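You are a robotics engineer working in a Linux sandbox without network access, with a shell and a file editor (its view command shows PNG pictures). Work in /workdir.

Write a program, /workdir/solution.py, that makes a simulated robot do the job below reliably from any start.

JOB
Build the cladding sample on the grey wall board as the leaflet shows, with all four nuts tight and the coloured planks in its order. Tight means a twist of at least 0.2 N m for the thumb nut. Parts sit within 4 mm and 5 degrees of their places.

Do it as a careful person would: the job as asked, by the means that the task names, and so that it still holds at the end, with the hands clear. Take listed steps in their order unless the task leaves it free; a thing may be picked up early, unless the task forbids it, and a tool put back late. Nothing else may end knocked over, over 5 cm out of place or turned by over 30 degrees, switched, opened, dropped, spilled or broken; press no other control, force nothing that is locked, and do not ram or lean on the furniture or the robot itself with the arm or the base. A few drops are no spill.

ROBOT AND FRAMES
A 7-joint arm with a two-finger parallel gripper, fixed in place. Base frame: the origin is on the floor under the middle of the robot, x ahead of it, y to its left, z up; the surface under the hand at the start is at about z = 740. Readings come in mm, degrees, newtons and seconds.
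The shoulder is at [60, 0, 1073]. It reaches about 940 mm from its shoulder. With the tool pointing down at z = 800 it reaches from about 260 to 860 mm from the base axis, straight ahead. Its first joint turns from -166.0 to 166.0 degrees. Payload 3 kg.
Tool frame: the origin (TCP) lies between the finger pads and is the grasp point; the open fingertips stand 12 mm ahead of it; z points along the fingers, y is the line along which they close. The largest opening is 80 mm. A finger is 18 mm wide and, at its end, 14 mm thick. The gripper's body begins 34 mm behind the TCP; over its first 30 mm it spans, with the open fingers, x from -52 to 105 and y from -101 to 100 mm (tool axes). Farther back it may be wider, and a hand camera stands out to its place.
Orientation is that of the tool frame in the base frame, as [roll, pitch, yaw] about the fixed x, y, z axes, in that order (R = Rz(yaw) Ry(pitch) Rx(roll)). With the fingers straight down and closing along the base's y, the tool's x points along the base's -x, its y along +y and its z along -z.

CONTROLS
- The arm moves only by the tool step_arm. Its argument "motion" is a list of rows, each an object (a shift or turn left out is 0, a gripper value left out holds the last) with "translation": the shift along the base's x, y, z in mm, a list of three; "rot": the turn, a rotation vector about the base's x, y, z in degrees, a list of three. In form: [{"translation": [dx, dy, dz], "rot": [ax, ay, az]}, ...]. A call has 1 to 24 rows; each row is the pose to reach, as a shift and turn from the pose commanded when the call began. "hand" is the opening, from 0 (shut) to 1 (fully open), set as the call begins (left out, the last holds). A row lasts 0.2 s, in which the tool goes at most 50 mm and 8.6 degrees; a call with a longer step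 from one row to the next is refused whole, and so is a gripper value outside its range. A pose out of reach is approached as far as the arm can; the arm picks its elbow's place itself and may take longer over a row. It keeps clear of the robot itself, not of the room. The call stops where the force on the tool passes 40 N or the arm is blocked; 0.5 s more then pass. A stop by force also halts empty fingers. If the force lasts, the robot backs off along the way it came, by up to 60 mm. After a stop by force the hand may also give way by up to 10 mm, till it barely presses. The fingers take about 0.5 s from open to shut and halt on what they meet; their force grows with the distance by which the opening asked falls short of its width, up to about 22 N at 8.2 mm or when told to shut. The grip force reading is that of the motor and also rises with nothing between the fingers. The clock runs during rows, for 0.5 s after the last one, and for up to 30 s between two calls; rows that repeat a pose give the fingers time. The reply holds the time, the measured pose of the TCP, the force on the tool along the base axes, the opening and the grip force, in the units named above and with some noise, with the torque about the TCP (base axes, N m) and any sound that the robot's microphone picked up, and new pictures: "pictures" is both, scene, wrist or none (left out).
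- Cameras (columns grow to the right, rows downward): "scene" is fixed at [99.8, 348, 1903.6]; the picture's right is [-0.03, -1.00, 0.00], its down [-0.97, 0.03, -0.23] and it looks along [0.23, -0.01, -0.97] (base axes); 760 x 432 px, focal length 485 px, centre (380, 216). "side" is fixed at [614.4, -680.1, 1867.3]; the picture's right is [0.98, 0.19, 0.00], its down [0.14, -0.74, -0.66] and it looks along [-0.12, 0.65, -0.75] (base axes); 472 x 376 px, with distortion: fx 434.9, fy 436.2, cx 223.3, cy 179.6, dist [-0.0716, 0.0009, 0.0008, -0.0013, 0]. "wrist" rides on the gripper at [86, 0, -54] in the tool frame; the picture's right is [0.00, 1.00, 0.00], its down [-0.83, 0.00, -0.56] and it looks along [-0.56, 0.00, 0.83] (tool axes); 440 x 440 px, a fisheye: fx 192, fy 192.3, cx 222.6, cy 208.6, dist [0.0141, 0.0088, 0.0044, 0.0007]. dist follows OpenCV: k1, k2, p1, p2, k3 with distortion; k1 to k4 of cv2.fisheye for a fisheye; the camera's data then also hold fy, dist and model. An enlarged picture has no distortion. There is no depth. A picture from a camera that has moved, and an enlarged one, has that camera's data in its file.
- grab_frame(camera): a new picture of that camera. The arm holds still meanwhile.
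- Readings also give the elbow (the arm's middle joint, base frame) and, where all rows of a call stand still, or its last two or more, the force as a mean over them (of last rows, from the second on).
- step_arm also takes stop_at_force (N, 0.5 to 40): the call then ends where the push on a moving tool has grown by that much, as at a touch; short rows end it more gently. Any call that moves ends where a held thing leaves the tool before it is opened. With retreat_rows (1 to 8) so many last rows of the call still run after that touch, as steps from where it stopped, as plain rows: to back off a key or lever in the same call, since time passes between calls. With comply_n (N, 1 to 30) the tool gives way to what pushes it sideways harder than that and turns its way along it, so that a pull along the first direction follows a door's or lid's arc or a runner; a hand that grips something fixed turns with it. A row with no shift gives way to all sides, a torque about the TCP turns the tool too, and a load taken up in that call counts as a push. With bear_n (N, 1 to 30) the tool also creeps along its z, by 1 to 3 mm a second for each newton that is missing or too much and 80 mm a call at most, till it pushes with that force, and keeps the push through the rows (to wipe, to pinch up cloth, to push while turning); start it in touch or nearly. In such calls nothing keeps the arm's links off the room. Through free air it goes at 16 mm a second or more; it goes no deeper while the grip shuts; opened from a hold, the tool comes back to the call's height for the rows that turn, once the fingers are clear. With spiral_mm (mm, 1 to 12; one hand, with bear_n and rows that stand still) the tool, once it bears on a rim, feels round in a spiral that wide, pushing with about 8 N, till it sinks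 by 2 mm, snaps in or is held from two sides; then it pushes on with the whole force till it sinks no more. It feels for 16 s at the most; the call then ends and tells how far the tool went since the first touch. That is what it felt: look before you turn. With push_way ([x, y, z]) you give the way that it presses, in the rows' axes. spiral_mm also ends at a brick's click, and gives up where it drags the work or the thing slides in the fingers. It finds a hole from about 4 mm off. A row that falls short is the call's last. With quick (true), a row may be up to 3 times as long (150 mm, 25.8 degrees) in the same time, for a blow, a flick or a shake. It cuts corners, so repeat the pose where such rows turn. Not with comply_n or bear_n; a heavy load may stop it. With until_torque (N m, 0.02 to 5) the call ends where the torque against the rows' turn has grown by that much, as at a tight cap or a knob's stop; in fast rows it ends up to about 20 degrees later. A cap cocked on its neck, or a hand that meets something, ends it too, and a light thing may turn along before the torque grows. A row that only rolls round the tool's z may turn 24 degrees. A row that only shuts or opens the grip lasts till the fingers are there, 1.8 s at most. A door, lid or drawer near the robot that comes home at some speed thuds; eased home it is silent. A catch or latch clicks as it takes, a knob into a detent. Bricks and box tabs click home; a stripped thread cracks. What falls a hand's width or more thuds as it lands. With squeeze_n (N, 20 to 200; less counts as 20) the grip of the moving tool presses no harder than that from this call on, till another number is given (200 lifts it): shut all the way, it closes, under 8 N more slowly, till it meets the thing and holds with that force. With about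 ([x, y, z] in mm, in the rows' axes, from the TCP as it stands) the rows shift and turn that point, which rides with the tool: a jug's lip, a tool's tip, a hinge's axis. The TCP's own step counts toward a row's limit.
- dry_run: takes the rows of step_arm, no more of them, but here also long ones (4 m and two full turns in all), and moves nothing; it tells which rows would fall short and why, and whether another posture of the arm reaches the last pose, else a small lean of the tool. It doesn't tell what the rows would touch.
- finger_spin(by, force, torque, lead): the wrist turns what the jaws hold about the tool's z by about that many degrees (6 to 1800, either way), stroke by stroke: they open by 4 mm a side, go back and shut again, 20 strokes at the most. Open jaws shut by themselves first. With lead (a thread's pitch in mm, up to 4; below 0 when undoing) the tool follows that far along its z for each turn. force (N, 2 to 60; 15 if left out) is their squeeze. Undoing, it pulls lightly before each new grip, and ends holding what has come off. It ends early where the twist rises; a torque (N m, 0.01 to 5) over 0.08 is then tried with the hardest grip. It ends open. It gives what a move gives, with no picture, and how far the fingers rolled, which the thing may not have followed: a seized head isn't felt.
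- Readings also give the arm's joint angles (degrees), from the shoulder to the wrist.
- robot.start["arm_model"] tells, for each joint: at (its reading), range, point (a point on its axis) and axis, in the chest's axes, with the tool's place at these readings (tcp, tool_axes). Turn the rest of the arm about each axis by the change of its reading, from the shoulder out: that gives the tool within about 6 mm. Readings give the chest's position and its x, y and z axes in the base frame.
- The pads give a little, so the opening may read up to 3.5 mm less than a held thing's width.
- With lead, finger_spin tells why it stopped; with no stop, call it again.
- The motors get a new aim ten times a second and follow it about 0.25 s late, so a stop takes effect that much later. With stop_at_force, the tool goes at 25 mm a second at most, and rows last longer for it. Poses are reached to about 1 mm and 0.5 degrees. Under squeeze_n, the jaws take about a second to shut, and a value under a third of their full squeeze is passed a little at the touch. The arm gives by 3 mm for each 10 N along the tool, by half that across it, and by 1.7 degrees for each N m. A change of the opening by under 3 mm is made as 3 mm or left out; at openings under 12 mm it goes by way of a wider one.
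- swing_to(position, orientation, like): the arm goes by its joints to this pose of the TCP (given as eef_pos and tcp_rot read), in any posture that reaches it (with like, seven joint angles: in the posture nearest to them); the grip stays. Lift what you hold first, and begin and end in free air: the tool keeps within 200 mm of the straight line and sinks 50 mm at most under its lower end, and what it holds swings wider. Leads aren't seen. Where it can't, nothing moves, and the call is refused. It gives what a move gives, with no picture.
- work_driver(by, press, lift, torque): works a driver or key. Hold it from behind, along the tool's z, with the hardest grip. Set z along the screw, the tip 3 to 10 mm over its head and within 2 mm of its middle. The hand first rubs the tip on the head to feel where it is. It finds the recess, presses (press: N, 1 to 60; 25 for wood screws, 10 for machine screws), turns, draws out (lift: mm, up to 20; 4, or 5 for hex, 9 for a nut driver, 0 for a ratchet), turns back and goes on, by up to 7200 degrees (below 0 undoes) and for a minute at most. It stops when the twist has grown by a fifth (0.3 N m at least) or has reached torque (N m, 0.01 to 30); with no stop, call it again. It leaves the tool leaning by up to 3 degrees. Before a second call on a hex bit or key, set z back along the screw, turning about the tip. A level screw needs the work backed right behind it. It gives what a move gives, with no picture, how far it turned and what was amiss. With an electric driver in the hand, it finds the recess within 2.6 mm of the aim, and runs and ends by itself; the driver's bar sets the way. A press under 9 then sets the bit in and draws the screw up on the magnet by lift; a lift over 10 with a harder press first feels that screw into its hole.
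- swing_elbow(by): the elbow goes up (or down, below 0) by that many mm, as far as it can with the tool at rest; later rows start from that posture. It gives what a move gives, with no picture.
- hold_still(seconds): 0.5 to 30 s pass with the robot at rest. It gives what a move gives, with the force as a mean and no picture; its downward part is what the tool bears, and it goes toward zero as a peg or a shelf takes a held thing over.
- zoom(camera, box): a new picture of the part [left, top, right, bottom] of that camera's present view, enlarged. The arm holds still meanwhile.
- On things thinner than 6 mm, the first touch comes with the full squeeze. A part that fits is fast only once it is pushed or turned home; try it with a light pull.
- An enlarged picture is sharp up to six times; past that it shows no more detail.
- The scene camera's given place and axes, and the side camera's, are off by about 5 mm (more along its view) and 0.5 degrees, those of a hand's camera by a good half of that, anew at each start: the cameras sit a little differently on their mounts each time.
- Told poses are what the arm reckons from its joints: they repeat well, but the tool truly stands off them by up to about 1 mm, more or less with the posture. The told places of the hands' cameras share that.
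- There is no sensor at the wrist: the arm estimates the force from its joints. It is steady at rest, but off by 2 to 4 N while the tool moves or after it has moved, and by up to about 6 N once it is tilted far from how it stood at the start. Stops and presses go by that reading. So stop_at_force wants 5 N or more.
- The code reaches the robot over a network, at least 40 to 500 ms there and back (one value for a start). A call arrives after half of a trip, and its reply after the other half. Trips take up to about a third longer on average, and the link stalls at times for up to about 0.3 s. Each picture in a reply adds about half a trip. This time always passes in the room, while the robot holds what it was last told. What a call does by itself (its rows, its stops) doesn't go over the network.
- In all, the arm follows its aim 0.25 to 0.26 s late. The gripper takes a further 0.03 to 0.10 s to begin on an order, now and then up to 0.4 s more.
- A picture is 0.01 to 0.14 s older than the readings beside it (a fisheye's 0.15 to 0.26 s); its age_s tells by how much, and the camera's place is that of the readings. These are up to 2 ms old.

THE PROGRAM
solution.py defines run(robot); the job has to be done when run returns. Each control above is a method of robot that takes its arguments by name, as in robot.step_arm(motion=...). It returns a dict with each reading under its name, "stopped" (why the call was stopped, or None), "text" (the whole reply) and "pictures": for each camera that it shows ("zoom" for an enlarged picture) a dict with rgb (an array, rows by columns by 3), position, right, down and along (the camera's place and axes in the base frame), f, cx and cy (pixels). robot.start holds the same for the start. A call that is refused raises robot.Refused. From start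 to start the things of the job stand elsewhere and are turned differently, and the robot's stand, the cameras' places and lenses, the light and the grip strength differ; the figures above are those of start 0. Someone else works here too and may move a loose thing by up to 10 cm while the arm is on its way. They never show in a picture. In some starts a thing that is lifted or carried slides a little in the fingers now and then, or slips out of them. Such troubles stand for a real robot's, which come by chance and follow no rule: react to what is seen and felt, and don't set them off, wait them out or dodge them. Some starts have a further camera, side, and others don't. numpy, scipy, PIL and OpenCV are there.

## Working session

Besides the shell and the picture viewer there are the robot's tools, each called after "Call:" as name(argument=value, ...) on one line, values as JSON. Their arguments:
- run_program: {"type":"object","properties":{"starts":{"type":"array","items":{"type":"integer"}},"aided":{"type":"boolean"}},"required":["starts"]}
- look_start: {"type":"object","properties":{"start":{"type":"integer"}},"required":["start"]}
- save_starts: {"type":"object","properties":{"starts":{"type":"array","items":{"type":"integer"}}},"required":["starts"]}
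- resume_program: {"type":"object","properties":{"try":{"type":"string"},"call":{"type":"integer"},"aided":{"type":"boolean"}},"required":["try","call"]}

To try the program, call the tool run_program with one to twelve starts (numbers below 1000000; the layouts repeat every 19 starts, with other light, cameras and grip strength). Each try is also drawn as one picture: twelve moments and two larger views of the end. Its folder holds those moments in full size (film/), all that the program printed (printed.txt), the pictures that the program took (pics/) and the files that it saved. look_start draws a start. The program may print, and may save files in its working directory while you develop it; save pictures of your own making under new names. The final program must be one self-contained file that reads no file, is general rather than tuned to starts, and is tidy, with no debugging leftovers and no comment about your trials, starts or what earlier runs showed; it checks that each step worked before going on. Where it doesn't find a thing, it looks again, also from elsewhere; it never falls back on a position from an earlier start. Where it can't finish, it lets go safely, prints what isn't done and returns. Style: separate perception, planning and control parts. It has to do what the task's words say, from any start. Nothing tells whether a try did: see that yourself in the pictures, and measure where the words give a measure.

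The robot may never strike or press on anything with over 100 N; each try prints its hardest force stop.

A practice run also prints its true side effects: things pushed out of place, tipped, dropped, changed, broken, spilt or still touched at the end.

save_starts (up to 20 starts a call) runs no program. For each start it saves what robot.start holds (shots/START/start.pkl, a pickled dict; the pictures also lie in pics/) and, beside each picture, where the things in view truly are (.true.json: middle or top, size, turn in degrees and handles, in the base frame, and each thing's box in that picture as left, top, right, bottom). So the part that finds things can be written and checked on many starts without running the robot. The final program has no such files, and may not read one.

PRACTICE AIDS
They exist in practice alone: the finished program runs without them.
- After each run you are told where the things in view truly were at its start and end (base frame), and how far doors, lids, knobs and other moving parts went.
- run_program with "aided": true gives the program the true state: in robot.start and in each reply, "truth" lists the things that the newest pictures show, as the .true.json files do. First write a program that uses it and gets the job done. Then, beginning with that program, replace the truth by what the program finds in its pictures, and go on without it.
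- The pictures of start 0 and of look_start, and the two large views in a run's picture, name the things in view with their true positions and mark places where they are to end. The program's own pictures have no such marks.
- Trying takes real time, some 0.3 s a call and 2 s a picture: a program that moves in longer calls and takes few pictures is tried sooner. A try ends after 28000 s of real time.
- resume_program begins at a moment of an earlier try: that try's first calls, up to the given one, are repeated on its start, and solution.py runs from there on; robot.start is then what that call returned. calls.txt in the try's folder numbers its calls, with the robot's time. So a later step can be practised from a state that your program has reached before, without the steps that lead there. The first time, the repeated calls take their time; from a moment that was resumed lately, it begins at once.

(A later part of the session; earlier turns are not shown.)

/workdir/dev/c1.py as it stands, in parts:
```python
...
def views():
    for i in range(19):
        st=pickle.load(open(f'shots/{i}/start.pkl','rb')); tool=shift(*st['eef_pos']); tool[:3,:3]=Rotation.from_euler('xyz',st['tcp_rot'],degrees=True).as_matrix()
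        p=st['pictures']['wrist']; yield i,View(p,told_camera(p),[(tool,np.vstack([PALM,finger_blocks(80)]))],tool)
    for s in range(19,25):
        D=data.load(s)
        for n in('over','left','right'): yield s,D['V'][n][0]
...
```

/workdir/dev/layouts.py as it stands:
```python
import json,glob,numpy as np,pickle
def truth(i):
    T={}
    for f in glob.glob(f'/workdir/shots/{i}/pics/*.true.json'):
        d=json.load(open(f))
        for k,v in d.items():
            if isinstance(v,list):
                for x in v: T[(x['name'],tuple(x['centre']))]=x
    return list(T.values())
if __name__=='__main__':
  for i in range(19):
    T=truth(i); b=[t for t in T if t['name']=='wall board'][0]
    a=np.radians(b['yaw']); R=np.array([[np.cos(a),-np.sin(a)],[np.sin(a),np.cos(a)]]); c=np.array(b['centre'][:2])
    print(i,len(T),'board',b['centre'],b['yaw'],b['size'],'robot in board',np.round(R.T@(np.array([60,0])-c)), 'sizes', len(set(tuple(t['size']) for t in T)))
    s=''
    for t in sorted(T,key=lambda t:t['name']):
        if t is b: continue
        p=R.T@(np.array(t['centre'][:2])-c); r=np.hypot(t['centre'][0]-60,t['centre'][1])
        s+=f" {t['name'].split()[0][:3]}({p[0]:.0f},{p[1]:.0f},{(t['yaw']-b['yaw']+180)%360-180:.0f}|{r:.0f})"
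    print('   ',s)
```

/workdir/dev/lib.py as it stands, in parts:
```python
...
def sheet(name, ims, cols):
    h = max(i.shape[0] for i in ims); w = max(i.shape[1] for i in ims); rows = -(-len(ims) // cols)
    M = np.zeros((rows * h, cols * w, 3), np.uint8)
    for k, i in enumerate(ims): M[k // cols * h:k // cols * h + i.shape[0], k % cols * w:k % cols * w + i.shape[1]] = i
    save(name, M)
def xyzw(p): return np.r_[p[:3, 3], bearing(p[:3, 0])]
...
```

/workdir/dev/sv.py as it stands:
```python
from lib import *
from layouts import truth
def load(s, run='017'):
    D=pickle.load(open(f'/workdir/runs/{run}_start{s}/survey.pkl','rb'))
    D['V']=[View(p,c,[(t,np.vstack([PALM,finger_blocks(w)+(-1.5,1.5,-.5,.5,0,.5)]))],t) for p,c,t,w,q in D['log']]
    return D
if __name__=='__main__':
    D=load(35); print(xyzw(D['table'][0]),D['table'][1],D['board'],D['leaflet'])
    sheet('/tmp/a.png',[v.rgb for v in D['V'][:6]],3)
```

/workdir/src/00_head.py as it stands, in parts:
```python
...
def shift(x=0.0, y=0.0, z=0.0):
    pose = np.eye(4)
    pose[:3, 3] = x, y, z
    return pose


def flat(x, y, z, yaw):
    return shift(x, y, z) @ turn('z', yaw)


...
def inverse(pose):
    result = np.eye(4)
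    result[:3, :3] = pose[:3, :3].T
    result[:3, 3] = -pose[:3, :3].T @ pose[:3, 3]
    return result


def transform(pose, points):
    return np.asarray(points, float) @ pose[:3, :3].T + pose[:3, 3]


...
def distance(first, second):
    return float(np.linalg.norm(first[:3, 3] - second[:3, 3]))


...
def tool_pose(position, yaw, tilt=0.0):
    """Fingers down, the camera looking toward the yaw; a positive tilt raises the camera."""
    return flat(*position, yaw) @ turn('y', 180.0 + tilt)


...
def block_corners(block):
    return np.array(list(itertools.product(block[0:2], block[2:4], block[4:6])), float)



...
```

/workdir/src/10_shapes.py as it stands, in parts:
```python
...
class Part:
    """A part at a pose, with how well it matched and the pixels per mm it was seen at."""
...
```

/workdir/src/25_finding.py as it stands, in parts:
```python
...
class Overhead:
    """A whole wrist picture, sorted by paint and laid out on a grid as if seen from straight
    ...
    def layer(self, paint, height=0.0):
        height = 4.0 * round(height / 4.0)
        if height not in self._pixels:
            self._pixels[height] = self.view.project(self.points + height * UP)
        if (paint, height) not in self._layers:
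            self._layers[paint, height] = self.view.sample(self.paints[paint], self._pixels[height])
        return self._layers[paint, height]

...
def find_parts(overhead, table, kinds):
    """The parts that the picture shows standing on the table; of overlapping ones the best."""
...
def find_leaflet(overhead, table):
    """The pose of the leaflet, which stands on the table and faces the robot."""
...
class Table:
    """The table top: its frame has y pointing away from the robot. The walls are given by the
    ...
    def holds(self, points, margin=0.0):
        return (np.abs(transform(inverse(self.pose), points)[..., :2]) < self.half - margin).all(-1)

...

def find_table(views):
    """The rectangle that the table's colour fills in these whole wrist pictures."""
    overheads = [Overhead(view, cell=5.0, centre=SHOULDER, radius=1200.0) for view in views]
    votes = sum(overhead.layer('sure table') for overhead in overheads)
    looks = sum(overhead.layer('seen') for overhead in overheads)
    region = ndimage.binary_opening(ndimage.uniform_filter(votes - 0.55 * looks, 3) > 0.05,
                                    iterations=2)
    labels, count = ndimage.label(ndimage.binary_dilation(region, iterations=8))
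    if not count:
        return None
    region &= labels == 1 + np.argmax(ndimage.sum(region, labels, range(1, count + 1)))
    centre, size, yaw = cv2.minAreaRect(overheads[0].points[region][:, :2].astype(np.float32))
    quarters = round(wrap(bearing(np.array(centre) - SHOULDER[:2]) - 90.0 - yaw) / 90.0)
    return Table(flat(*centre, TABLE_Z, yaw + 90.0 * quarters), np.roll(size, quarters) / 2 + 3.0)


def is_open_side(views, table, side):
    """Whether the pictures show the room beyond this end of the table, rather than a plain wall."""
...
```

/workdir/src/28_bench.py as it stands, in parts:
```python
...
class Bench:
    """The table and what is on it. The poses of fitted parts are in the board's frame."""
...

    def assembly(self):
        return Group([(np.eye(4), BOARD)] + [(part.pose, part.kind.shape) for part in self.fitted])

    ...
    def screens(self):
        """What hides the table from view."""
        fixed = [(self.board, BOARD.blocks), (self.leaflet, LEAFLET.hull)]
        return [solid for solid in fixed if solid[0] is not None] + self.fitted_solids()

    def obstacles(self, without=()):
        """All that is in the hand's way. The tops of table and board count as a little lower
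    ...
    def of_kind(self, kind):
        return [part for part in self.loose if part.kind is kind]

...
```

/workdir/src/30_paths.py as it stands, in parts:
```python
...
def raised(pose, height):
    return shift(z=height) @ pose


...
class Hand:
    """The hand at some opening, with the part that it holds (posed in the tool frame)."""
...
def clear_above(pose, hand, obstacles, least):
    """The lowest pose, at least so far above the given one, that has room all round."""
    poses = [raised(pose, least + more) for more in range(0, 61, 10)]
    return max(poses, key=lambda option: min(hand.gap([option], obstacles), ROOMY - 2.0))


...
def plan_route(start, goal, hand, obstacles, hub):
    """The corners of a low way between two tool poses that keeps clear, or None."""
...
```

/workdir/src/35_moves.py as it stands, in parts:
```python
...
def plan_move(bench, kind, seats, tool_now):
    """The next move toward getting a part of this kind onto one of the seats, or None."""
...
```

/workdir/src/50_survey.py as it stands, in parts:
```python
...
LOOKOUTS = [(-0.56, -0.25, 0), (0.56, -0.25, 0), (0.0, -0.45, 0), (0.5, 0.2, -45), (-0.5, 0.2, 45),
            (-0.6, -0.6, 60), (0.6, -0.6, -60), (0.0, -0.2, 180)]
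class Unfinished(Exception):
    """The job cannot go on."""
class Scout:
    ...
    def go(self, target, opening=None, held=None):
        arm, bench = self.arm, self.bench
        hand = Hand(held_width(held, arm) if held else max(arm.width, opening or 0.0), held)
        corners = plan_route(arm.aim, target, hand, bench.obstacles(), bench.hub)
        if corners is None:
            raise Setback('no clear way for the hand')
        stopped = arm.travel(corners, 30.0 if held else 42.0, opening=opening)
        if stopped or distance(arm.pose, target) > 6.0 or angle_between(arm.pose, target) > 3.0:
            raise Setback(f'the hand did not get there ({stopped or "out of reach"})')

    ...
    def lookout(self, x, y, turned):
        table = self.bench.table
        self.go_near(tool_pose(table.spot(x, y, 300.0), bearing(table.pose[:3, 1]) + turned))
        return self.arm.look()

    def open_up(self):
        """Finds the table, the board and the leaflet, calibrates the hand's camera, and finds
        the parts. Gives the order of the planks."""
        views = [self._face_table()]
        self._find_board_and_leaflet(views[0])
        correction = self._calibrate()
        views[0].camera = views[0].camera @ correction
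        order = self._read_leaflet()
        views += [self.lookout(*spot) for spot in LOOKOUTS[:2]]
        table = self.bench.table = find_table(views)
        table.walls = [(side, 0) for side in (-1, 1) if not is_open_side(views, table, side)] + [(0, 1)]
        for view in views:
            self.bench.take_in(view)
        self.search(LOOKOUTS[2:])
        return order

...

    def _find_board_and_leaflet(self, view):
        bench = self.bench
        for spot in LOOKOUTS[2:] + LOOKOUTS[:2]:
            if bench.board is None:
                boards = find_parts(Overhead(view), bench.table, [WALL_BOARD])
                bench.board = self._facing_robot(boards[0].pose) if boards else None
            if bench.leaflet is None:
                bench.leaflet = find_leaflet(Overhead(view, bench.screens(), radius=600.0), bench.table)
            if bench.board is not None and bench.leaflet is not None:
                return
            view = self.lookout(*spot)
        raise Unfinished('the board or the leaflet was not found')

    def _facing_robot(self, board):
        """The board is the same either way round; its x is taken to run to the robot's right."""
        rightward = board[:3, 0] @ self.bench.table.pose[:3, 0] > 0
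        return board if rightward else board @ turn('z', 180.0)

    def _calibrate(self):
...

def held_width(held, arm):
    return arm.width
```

View /tmp/a.png

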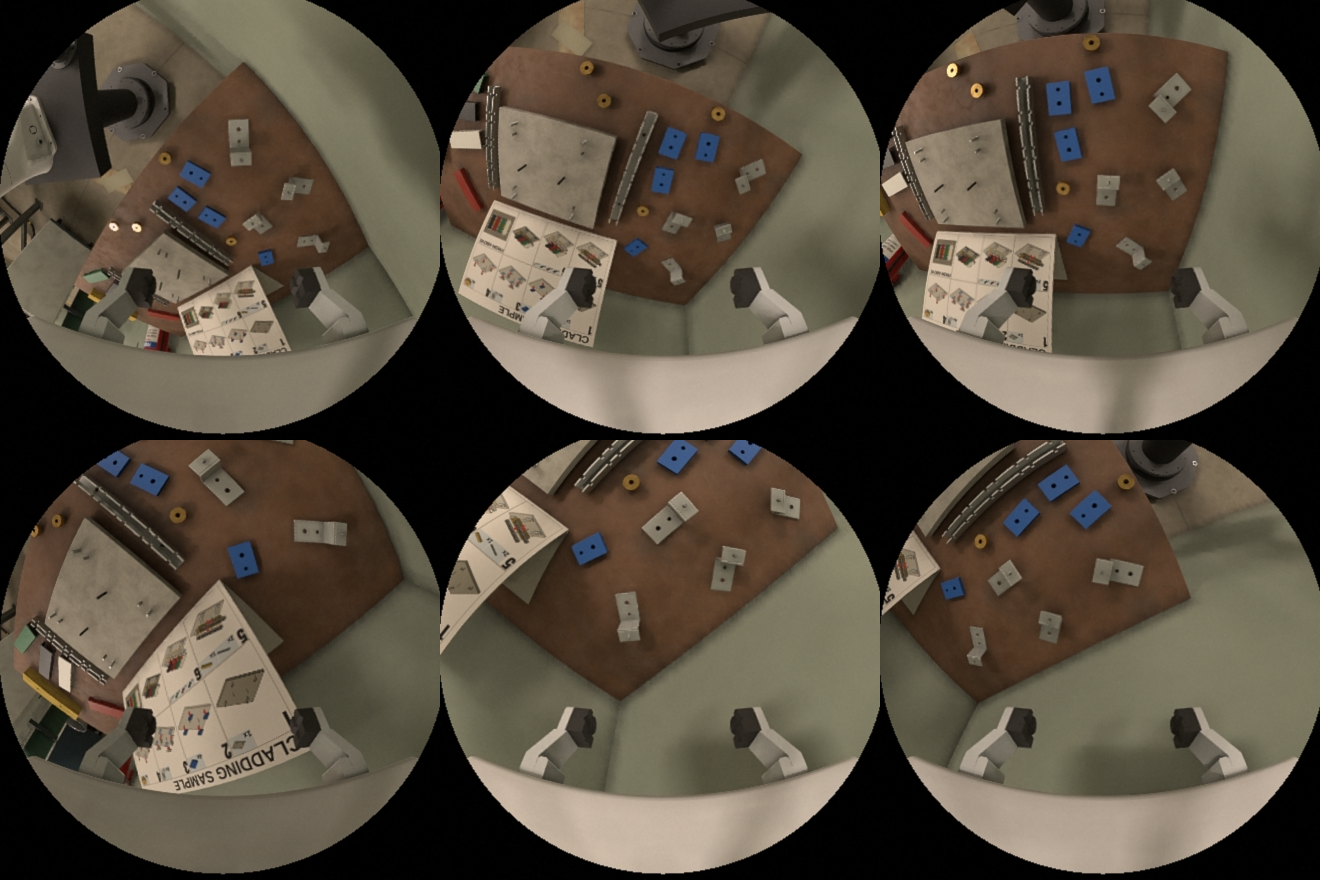

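```bash
cd /workdir; python3 - <<'E'
import re
p='src/25_finding.py'; s=open(p).read()
s=s.replace('''def find_table(views):
    """The rectangle that the table's colour fills in these whole wrist pictures."""
    overheads = [Overhead(view, cell=5.0, centre=SHOULDER, radius=1200.0) for view in views]
    votes = sum(overhead.layer('sure table') for overhead in overheads)
    looks = sum(overhead.layer('seen') for overhead in overheads)
    region = ndimage.binary_opening(ndimage.uniform_filter(votes - 0.55 * looks, 3) > 0.05,
                                    iterations=2)
''','''def find_table(views, footprints=()):
    """The rectangle that the table's colour fills in these whole wrist pictures, together with
    the footprints (tables themselves) of large things that are known to stand on it."""
    overheads = [Overhead(view, cell=5.0, centre=SHOULDER, radius=1200.0) for view in views]
    votes = sum(overhead.layer('sure table') for overhead in overheads)
    looks = sum(overhead.layer('seen') for overhead in overheads)
    region = ndimage.binary_opening(ndimage.uniform_filter(votes - 0.55 * looks, 3) > 0.05,
                                    iterations=2)
    for footprint in footprints:
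        region |= footprint.holds(overheads[0].points)
''')
open(p,'w').write(s)
p='src/28_bench.py'; s=open(p).read()
s=s.replace('''    def assembly(self):''','''    def footprints(self):
        foot = self.leaflet @ inverse(LEAFLET_LEAN) @ shift(y=50.0)
        return [Table(self.board, BOARD.blocks[0, [1, 3]]), Table(foot, np.array([210.0, 50.0]))]

    def assembly(self):''')
open(p,'w').write(s)
p='src/50_survey.py'; s=open(p).read()
s=s.replace('''        views += [self.lookout(*spot) for spot in LOOKOUTS[:2]]
        table = self.bench.table = find_table(views)
        table.walls = [(side, 0) for side in (-1, 1) if not is_open_side(views, table, side)] + [(0, 1)]
        for view in views:
''','''        self._measure_table(views)
        for view in views:
''')
s=s.replace('''    def _find_board_and_leaflet(self, view):
        bench = self.bench
        for spot in LOOKOUTS[2:] + LOOKOUTS[:2]:
            if bench.board is None:
                boards = find_parts(Overhead(view), bench.table, [WALL_BOARD])
                bench.board = self._facing_robot(boards[0].pose) if boards else None
            if bench.leaflet is None:
                bench.leaflet = find_leaflet(Overhead(view, bench.screens(), radius=600.0), bench.table)
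            if bench.board is not None and bench.leaflet is not None:
                return
            view = self.lookout(*spot)
        raise Unfinished('the board or the leaflet was not found')
''','''    def _find_board_and_leaflet(self, views):
        """Looks beyond the table's edges too, as large things may hide where it goes on."""
        bench = self.bench
        for spot in LOOKOUTS[2:] + LOOKOUTS[:2]:
            region = Table(bench.table.pose, bench.table.half + 400.0)
            if bench.board is None:
                boards = find_parts(Overhead(views[-1]), region, [WALL_BOARD])
                bench.board = self._facing_robot(boards[0].pose) if boards else None
            if bench.leaflet is None:
                bench.leaflet = find_leaflet(Overhead(views[-1], bench.screens(), radius=600.0), region)
            if bench.board is not None and bench.leaflet is not None:
                bench.table = find_table(views, bench.footprints())
                return
            views.append(self.lookout(*spot))
            bench.table = find_table(views) or bench.table
        raise Unfinished('the board or the leaflet was not found')

    def _measure_table(self, views):
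        """Looks at both ends of the table, and again farther out if it proves longer."""
        bench = self.bench
        for _ in range(3):
            views += [self.lookout(*spot) for spot in LOOKOUTS[:2]]
            before, bench.table = bench.table, find_table(views, bench.footprints())
            if bench.table.half[0] < before.half[0] + 80.0:
                break
        bench.table.walls = [(0, 1)] + [(side, 0) for side in (-1, 1)
                                        if not is_open_side(views, bench.table, side)]
''')
s=s.replace('''        self._find_board_and_leaflet(views[0])
        correction = self._calibrate()
        views[0].camera = views[0].camera @ correction
''','''        self._find_board_and_leaflet(views)
        correction = self._calibrate()
        for view in views:
            view.camera = view.camera @ correction
''')
s=s.replace('''        hand = Hand(held_width(held, arm) if held else max(arm.width, opening or 0.0), held)''','''        hand = Hand(max(arm.width, opening or 0.0), held)''')
s=s[:s.index('\n\ndef held_width')]
open(p,'w').write(s)
E
cat > dev/t6.py <<'E'
from sv import *
D=load(35); v=D['V'][2]; tb=Table(*D['table']); b=Bench(tb); region=Table(tb.pose,tb.half+400)
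t0=time.time(); b.board=find_parts(Overhead(v),region,[WALL_BOARD])[0].pose; b.leaflet=find_leaflet(Overhead(v,b.screens(),radius=600.),region); print(time.time()-t0,xyzw(b.board),xyzw(b.leaflet))
t=find_table([v],b.footprints()); print(xyzw(t.pose),t.half)
for s in range(25,37):
    D=load(s)
    if s!=35:
        b=Bench(Table(*D['table']),D['board'],D['leaflet']); t=find_table([D['V'][k] for k in (2,-2,-1)],b.footprints())
        print(s,xyzw(inverse(D['board'])@D['table'][0]),D['table'][1],t.half,len(D['V']))
E
python3 dev/t6.py
```

```text
1.3762931823730469 [522.92 352.   760.   134.63] [636.46 473.7  740.   -43.86]
[497.5 500.  740.  -45. ] [450.25 354.79]Traceback (most recent call last):
  File "/workdir/dev/t6.py", line 8, in <module>
    b=Bench(Table(*D['table']),D['board'],D['leaflet']); t=find_table([D['V'][k] for k in (2,-2,-1)],b.footprints())
                                                           ~~~~~~~~~~^^^^^^^^^^^^^^^^^^^^^^^^^^^^^^^^^^^^^^^^^^^^^^^
  File "/workdir/src/25_finding.py", line 221, in find_table
    overheads = [Overhead(view, cell=5.0, centre=SHOULDER, radius=1200.0) for view in views]
                 ~~~~~~~~^^^^^^^^^^^^^^^^^^^^^^^^^^^^^^^^^^^^^^^^^^^^^^^^
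  File "/workdir/src/25_finding.py", line 34, in __init__
    self.paints = self._sort_paints()
                  ~~~~~~~~~~~~~~~~~^^
  File "/workdir/src/25_finding.py", line 48, in _sort_paints
    view, seen = self.view, self._open_pixels()
                            ~~~~~~~~~~~~~~~~~^^
  File "/workdir/src/25_finding.py", line 41, in _open_pixels
    rays = view.lens.rays(pixels).reshape(-1, 3) @ view.camera[:3, :3].T
           ~~~~~~~~~~~~~~^^^^^^^^
  File "/workdir/src/20_views.py", line 46, in rays
    angle = bent / np.polyval([*self.dist[::-1], 1.0], angle ** 2)
                                ~~~~~~~~~^^^^^^
TypeError: 'NoneType' object is not subscriptable
```

```bash
cd /workdir; python3 dev/layouts.py | cut -c1-420 | head -8; python3 - <<'E'
import sys; sys.path.insert(0,'dev')
from layouts import truth
for t in truth(0): print(t)
E
```

```text
0 16 board [455.0, 371.0, 767.0] -45.0 [300.0, 250.0, 54.0] robot in board [ -17. -542.] sizes 6
     bla(308,-132,4|523) car(-202,-78,92|499) car(198,-40,93|546) gre(263,-233,-7|416) ins(490,-124,-71|657) red(317,77,-166|703) the(-272,-66,31|539) the(-484,-137,-164|618) the(-460,40,164|732) the(-360,-57,-72|593) wal(-292,-172,33|461) wal(-321,148,-132|754) wal(-459,-56,74|657) wal(-294,30,85|635) whi(317,-34,-5|608)
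1 16 board [460.0, 444.0, 767.0] -52.0 [300.0, 250.0, 54.0] robot in board [ 104. -589.] sizes 6
     bla(345,-78,9|565) car(-186,-85,97|581) car(204,-64,98|534) gre(322,-156,3|484) ins(479,-1,87|697) red(311,150,41|767) the(-263,33,-29|721) the(-274,-282,58|486) the(-443,-107,-151|728) the(-277,163,-93|843) wal(-424,-216,46|646) wal(-267,-168,-83|561) wal(-326,-104,-106|648) wal(-406,119,133|872) whi(322,-2,5|626)
2 16 board [474.0, 389.0, 767.0] -43.0 [300.0, 250.0, 54.0] robot in board [ -37. -567.] sizes 6
     bla(520,-32,-101|772) car(-194,4,88|592) car(185,-79,86|537) gre(302,-180,-4|515) ins(427,-116,87|647) red(324,173,51|824) the(-130,-228,-76|352) the(-280,-47,-14|574) the(-249,76,-170|676) the(-333,97,-144|727) wal(-387,-173,158|527) wal(-406,196,51|847) wal(-257,-195,70|432) wal(-386,-44,-73|628) whi(298,-82,4|590)
3 16 board [438.0, 436.0, 767.0] -42.0 [300.0, 250.0, 54.0] robot in board [  11. -577.] sizes 6
     bla(317,-117,-3|552) car(-186,-31,87|581) car(209,-5,83|606) gre(271,-210,-11|450) ins(491,-43,-118|718) red(348,203,-95|849) the(-275,-201,-2|473) the(-281,227,-78|856) the(-245,-1,-11|630) the(-370,121,77|795) wal(-361,-123,100|587) wal(-467,111,-36|838) wal(-262,-92,1|557) wal(-400,-20,42|692) whi(322,-32,-3|628)
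{'name': 'wall board', 'centre': [455.0, 371.0, 767.0], 'size': [300.0, 250.0, 54.0], 'yaw': -45.0, 'tilt': 0, 'foot_top_z': [740.0, 794.0], 'box': [323, 112, 445, 225]}
{'name': 'thermal pad', 'centre': [216.0, 516.0, 745.0], 'size': [40.0, 58.0, 10.0], 'yaw': -14.0, 'tilt': 0, 'foot_top_z': [740.0, 750.0]}
{'name': 'wall bracket', 'centre': [127.0, 456.0, 764.0], 'size': [40.0, 85.0, 49.0], 'yaw': -12.0, 'tilt': 0, 'foot_top_z': [740.0, 789.0], 'box': [315, 308, 353, 331]}
{'name': 'thermal pad', 'centre': [16.0, 616.0, 745.0], 'size': [40.0, 58.0, 10.0], 'yaw': 151.0, 'tilt': 0, 'foot_top_z': [740.0, 750.0], 'box': [250, 357, 281, 385]}
{'name': 'wall bracket', 'centre': [333.0, 703.0, 764.0], 'size': [40.0, 85.0, 49.0], 'yaw': -177.0, 'tilt': 0, 'foot_top_z': [740.0, 789.0], 'box': [211, 227, 251, 246]}
{'name': 'thermal pad', 'centre': [158.0, 725.0, 745.0], 'size': [40.0, 58.0, 10.0], 'yaw': 119.0, 'tilt': 0, 'foot_top_z': [740.0, 750.0], 'box': [207, 295, 234, 325]}
{'name': 'wall bracket', 'centre': [91.0, 656.0, 764.0], 'size': [40.0, 85.0, 49.0], 'yaw': 29.0, 'tilt': 0, 'foot_top_z': [740.0, 789.0], 'box': [230, 321, 266, 355]}
{'name': 'thermal pad', 'centre': [160.0, 585.0, 745.0], 'size': [40.0, 58.0, 10.0], 'yaw': -117.0, 'tilt': 0, 'foot_top_z': [740.0, 750.0], 'box': [266, 292, 293, 322]}
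{'name': 'wall bracket', 'centre': [268.0, 600.0, 764.0], 'size': [40.0, 85.0, 49.0], 'yaw': 40.0, 'tilt': 0, 'foot_top_z': [740.0, 789.0], 'box': [256, 242, 291, 280]}
{'name': 'insulation slab', 'centre': [714.0, -63.0, 760.0], 'size': [260.0, 52.0, 40.0], 'yaw': -116.0, 'tilt': 0, 'foot_top_z': [740.0, 780.0], 'box': [479, 54, 584, 114]}
{'name': 'carrier rail', 'centre': [257.0, 458.0, 752.0], 'size': [280.0, 22.0, 24.0], 'yaw': 47.0, 'tilt': 0, 'foot_top_z': [740.0, 764.0], 'box': [289, 231, 312, 248]}
{'name': 'carrier rail', 'centre': [567.0, 203.0, 752.0], 'size': [280.0, 22.0, 24.0], 'yaw': 48.0, 'tilt': 0, 'foot_top_z': [740.0, 764.0], 'box': [387, 103, 479, 179]}
{'name': 'white plank', 'centre': [655.0, 123.0, 750.0], 'size': [150.0, 48.0, 20.0], 'yaw': -50.0, 'tilt': 0, 'foot_top_z': [740.0, 760.0], 'box': [433, 83, 488, 134]}
{'name': 'green plank', 'centre': [476.0, 20.0, 750.0], 'size': [150.0, 48.0, 20.0], 'yaw': -52.0, 'tilt': 0, 'foot_top_z': [740.0, 760.0], 'box': [478, 147, 535, 199]}
{'name': 'red plank', 'centre': [734.0, 201.0, 750.0], 'size': [150.0, 48.0, 20.0], 'yaw': 149.0, 'tilt': 0, 'foot_top_z': [740.0, 760.0], 'box': [408, 54, 451, 110]}
{'name': 'black plank', 'centre': [580.0, 60.0, 750.0], 'size': [150.0, 48.0, 20.0], 'yaw': -41.0, 'tilt': 0, 'foot_top_z': [740.0, 760.0], 'box': [462, 107, 513, 163]}
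```

```bash
cd /workdir; cat > dev/off.py <<'E'
from sv import *
NAMES={k.name:k for k in KIT}
def kind_of(n):
    return {'thermal pad':PADS,'wall bracket':BRACKETS,'insulation slab':SLABS,'carrier rail':RAILS}.get(n) or NAMES.get(n)
def bench_for(i):
    if 6<=i<=17 and i!=16:
        D=pickle.load(open(f'/workdir/runs/017_start{i+19}/survey.pkl','rb'))
        return Bench(Table(*D['table']),D['board'],D['leaflet'],[Part(NAMES[n],p,m,d) for n,p,m,d in D['loose']])
    T=truth(i); b=[t for t in T if t['name']=='wall board'][0]; c=b['centre']
    F=flat(c[0],c[1],740,-45)
    return Bench(Table(F@shift(0,40,0),np.array([570.,350.]),[(0,1),(-1,0)]),flat(c[0],c[1],760,b['yaw']),F@shift(0,185,0)@LEAFLET_LEAN,
      [Part(kind_of(t['name']),flat(*t['centre'][:2],740,t['yaw'])) for t in T if t is not b])
def seats_for(kind,b):
    if kind is PADS: S=[flat(i*90,j*89,0,0 if j>0 else 180) for i,j in CORNERS]
    elif kind is BRACKETS: S=[flat(i*90,j*75.5,10,0 if j>0 else 180) for i,j in CORNERS]
    elif kind is NUTS: S=[flat(i*90,j*98,24,0) for i,j in CORNERS]
    elif kind is SLABS: S=[np.eye(4)]
    elif kind is RAILS: S=[shift(0,j*45,50) for j in (1,-1)]
    else: S=[flat(PLANK_PLACES[PLANKS.index(kind)],0,60,90)]
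    return [s for s in S if not any(p.kind is kind and distance(p.pose,s)<20 for p in b.fitted)]
def tilt(t): return round(np.degrees(np.arcsin(t[2,0])))
def sim(i):
    b=bench_for(i); tool=tool_pose((*b.hub[:2],950),45); out=[]; T0=time.time()
    for kind in [PADS,BRACKETS,NUTS,SLABS,RAILS,*PLANKS]:
        n=0
        while b.of_kind(kind) and n<10:
            n+=1; t0=time.time(); m=plan_move(b,kind,seats_for(kind,b),tool); dt=time.time()-t0
            if m is None:
                out.append('NO-%s(r%s)'%(kind.name,[int(np.linalg.norm((p.middle-SHOULDER)[:2])) for p in b.of_kind(kind)])); b.loose=[p for p in b.loose if p.kind is not kind]; break
            ob=b.obstacles(); hand=Hand(m.grip.width+2*m.grip.play); hov=clear_above(m.grip.tool,hand,ob,70)
            r1=plan_route(tool,hov,hand,ob,b.hub)
            b.loose.remove(m.part); ob=b.obstacles(); held=Part(m.part.kind,inverse(m.grip.tool)@m.part.pose); hand=Hand(m.grip.width,held)
            goal=m.target@inverse(held.pose); a=clear_above(m.grip.tool,hand,ob,40); g=clear_above(goal,hand,ob,50)
            r2=plan_route(a,g,hand,ob,b.hub); tool=raised(goal,70)
            if m.seat is None: b.loose.append(Part(m.part.kind,m.target))
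            else: b.fitted.append(Part(kind,inverse(b.board)@m.target))
            if m.cost>3.5 or m.seat is None or r1 is None or r2 is None or dt>2:
                out.append('%s%s:%.1f/t%d/p%.1f%s%s%s'%('>' if m.seat is None else '',m.part.kind.name[:3],m.cost,tilt(m.grip.tool),m.grip.play,' R1!' if r1 is None else '',' R2!' if r2 is None else '','(%.0fs)'%dt if dt>2 else ''))
    print(i,'%.0fs'%(time.time()-T0),' '.join(out),flush=True)
if __name__=='__main__':
    for i in (map(int,sys.argv[1:]) if sys.argv[1:] else range(19)): sim(i)
E
(python3 dev/off.py 0 1 2 3 4 5 6 7 8 9 > /tmp/o1 2>&1 & python3 dev/off.py 10 11 12 13 14 15 16 17 18 > /tmp/o2 2>&1; wait); cat /tmp/o1 /tmp/o2
```

```text
0 1s rai:4.3/t0/p2.7
1 1s NO-pad(r[842]) NO-bracket(r[871])
2 1s bra:4.0/t-12/p6.0 >red:3.0/t12/p6.0 bla:3.9/t0/p6.0
3 1s NO-pad(r[855]) NO-bracket(r[837]) red:6.8/t-12/p6.0
4 1s NO-bracket(r[876]) rai:6.0/t-12/p1.9 NO-white plank(r[874])
5 2s pad:4.0/t-12/p6.0 >bra:14.7/t-12/p6.0 >bra:10.5/t-12/p6.0 NO-slab(r[854]) gre:3.6/t0/p6.0 >red:7.4/t33/p6.0 R1! R2!
6 2s >bra:7.1/t42/p5.3 NO-rail(r[528, 552])
7 2s pad:3.7/t12/p6.0 NO-rail(r[611]) NO-white plank(r[840])
8 2s NO-bracket(r[859]) NO-red plank(r[813])
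9 2s NO-pad(r[868]) >bra:9.4/t-12/p6.0 gre:3.8/t0/p6.0 >red:8.2/t33/p6.0 R1! R2! red:3.7/t0/p6.0
10 2s NO-bracket(r[535]) NO-rail(r[557, 607]) NO-red plank(r[857])
11 2s >bra:8.2/t0/p6.0 NO-bracket(r[883]) rai:4.1/t-12/p6.0 NO-red plank(r[810])
12 2s pad:4.6/t-12/p6.0 >bra:8.2/t0/p6.0 rai:3.8/t0/p6.0 NO-rail(r[608]) gre:3.5/t0/p6.0 red:4.9/t-12/p6.0
13 2s >pad:6.2/t33/p6.0 NO-bracket(r[855]) red:3.8/t0/p6.0
14 2s NO-pad(r[831]) NO-bracket(r[846]) gre:3.6/t0/p6.0
15 2s NO-bracket(r[823]) rai:3.8/t0/p6.0 >bla:1.2/t0/p6.0 rai:4.7/t-12/p6.0 NO-red plank(r[846])
16 1s NO-bracket(r[847]) >red:4.8/t-12/p6.0
17 2s NO-pad(r[634]) NO-bracket(r[855]) red:4.4/t0/p6.0
18 1s NO-pad(r[754, 874]) NO-bracket(r[812, 782]) >red:6.8/t24/p6.0
```

```bash
cd /workdir; cat >> dev/lib.py <<'E'
COL={'grey':(150,150,150),'blue':(60,90,220),'brass':(220,170,40),'yellow':(230,220,80),'white':(255,255,255),'green':(40,170,80),'red':(220,50,50),'black':(30,30,30)}
def plan_picture(b,extra=(),sc=.5,text=''):
    F=b.table.pose; im=np.full((int(800*sc),int(1250*sc),3),60,np.uint8)
    def px(p): q=transform(inverse(F),p); return np.round(np.c_[625+q[...,0],400-q[...,1]]*sc).astype(np.int32)
    def poly(pose,blocks,col,fill=True):
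        for k in blocks:
            h=cv2.convexHull(px(transform(pose,block_corners(k))))
            cv2.fillPoly(im,[h],col) if fill else cv2.polylines(im,[h],True,col,1)
    poly(F,[(-b.table.half[0],b.table.half[0],-b.table.half[1],b.table.half[1],0,0)],(120,80,60))
    poly(b.board,BOARD.hull,(110,110,110)); poly(b.leaflet,LEAFLET.blocks,(200,200,180))
    for r in (790,870): cv2.circle(im,tuple(px(SHOULDER[None])[0].tolist()),int(r*sc),(0,255,255),1)
    for p in b.fitted: poly(b.board@p.pose,p.kind.shape.hull,COL[p.kind.paint]); poly(b.board@p.pose,p.kind.shape.hull,(0,0,0),False)
    for p in b.loose: poly(p.pose,p.kind.shape.hull,COL[p.kind.paint]); poly(p.pose,p.kind.shape.hull,(0,0,0),False)
    for pose,blocks,col in extra: poly(pose,blocks,col,False)
    cv2.putText(im,text,(4,16),0,.6,(255,255,0),1)
    return im
E
cat > dev/t7.py <<'E'
from off import *
sheet('/tmp/a.png',[plan_picture(bench_for(i),sc=.36,text=str(i)) for i in range(19)],4)
E
python3 dev/t7.py
```

```text
(no output)
```

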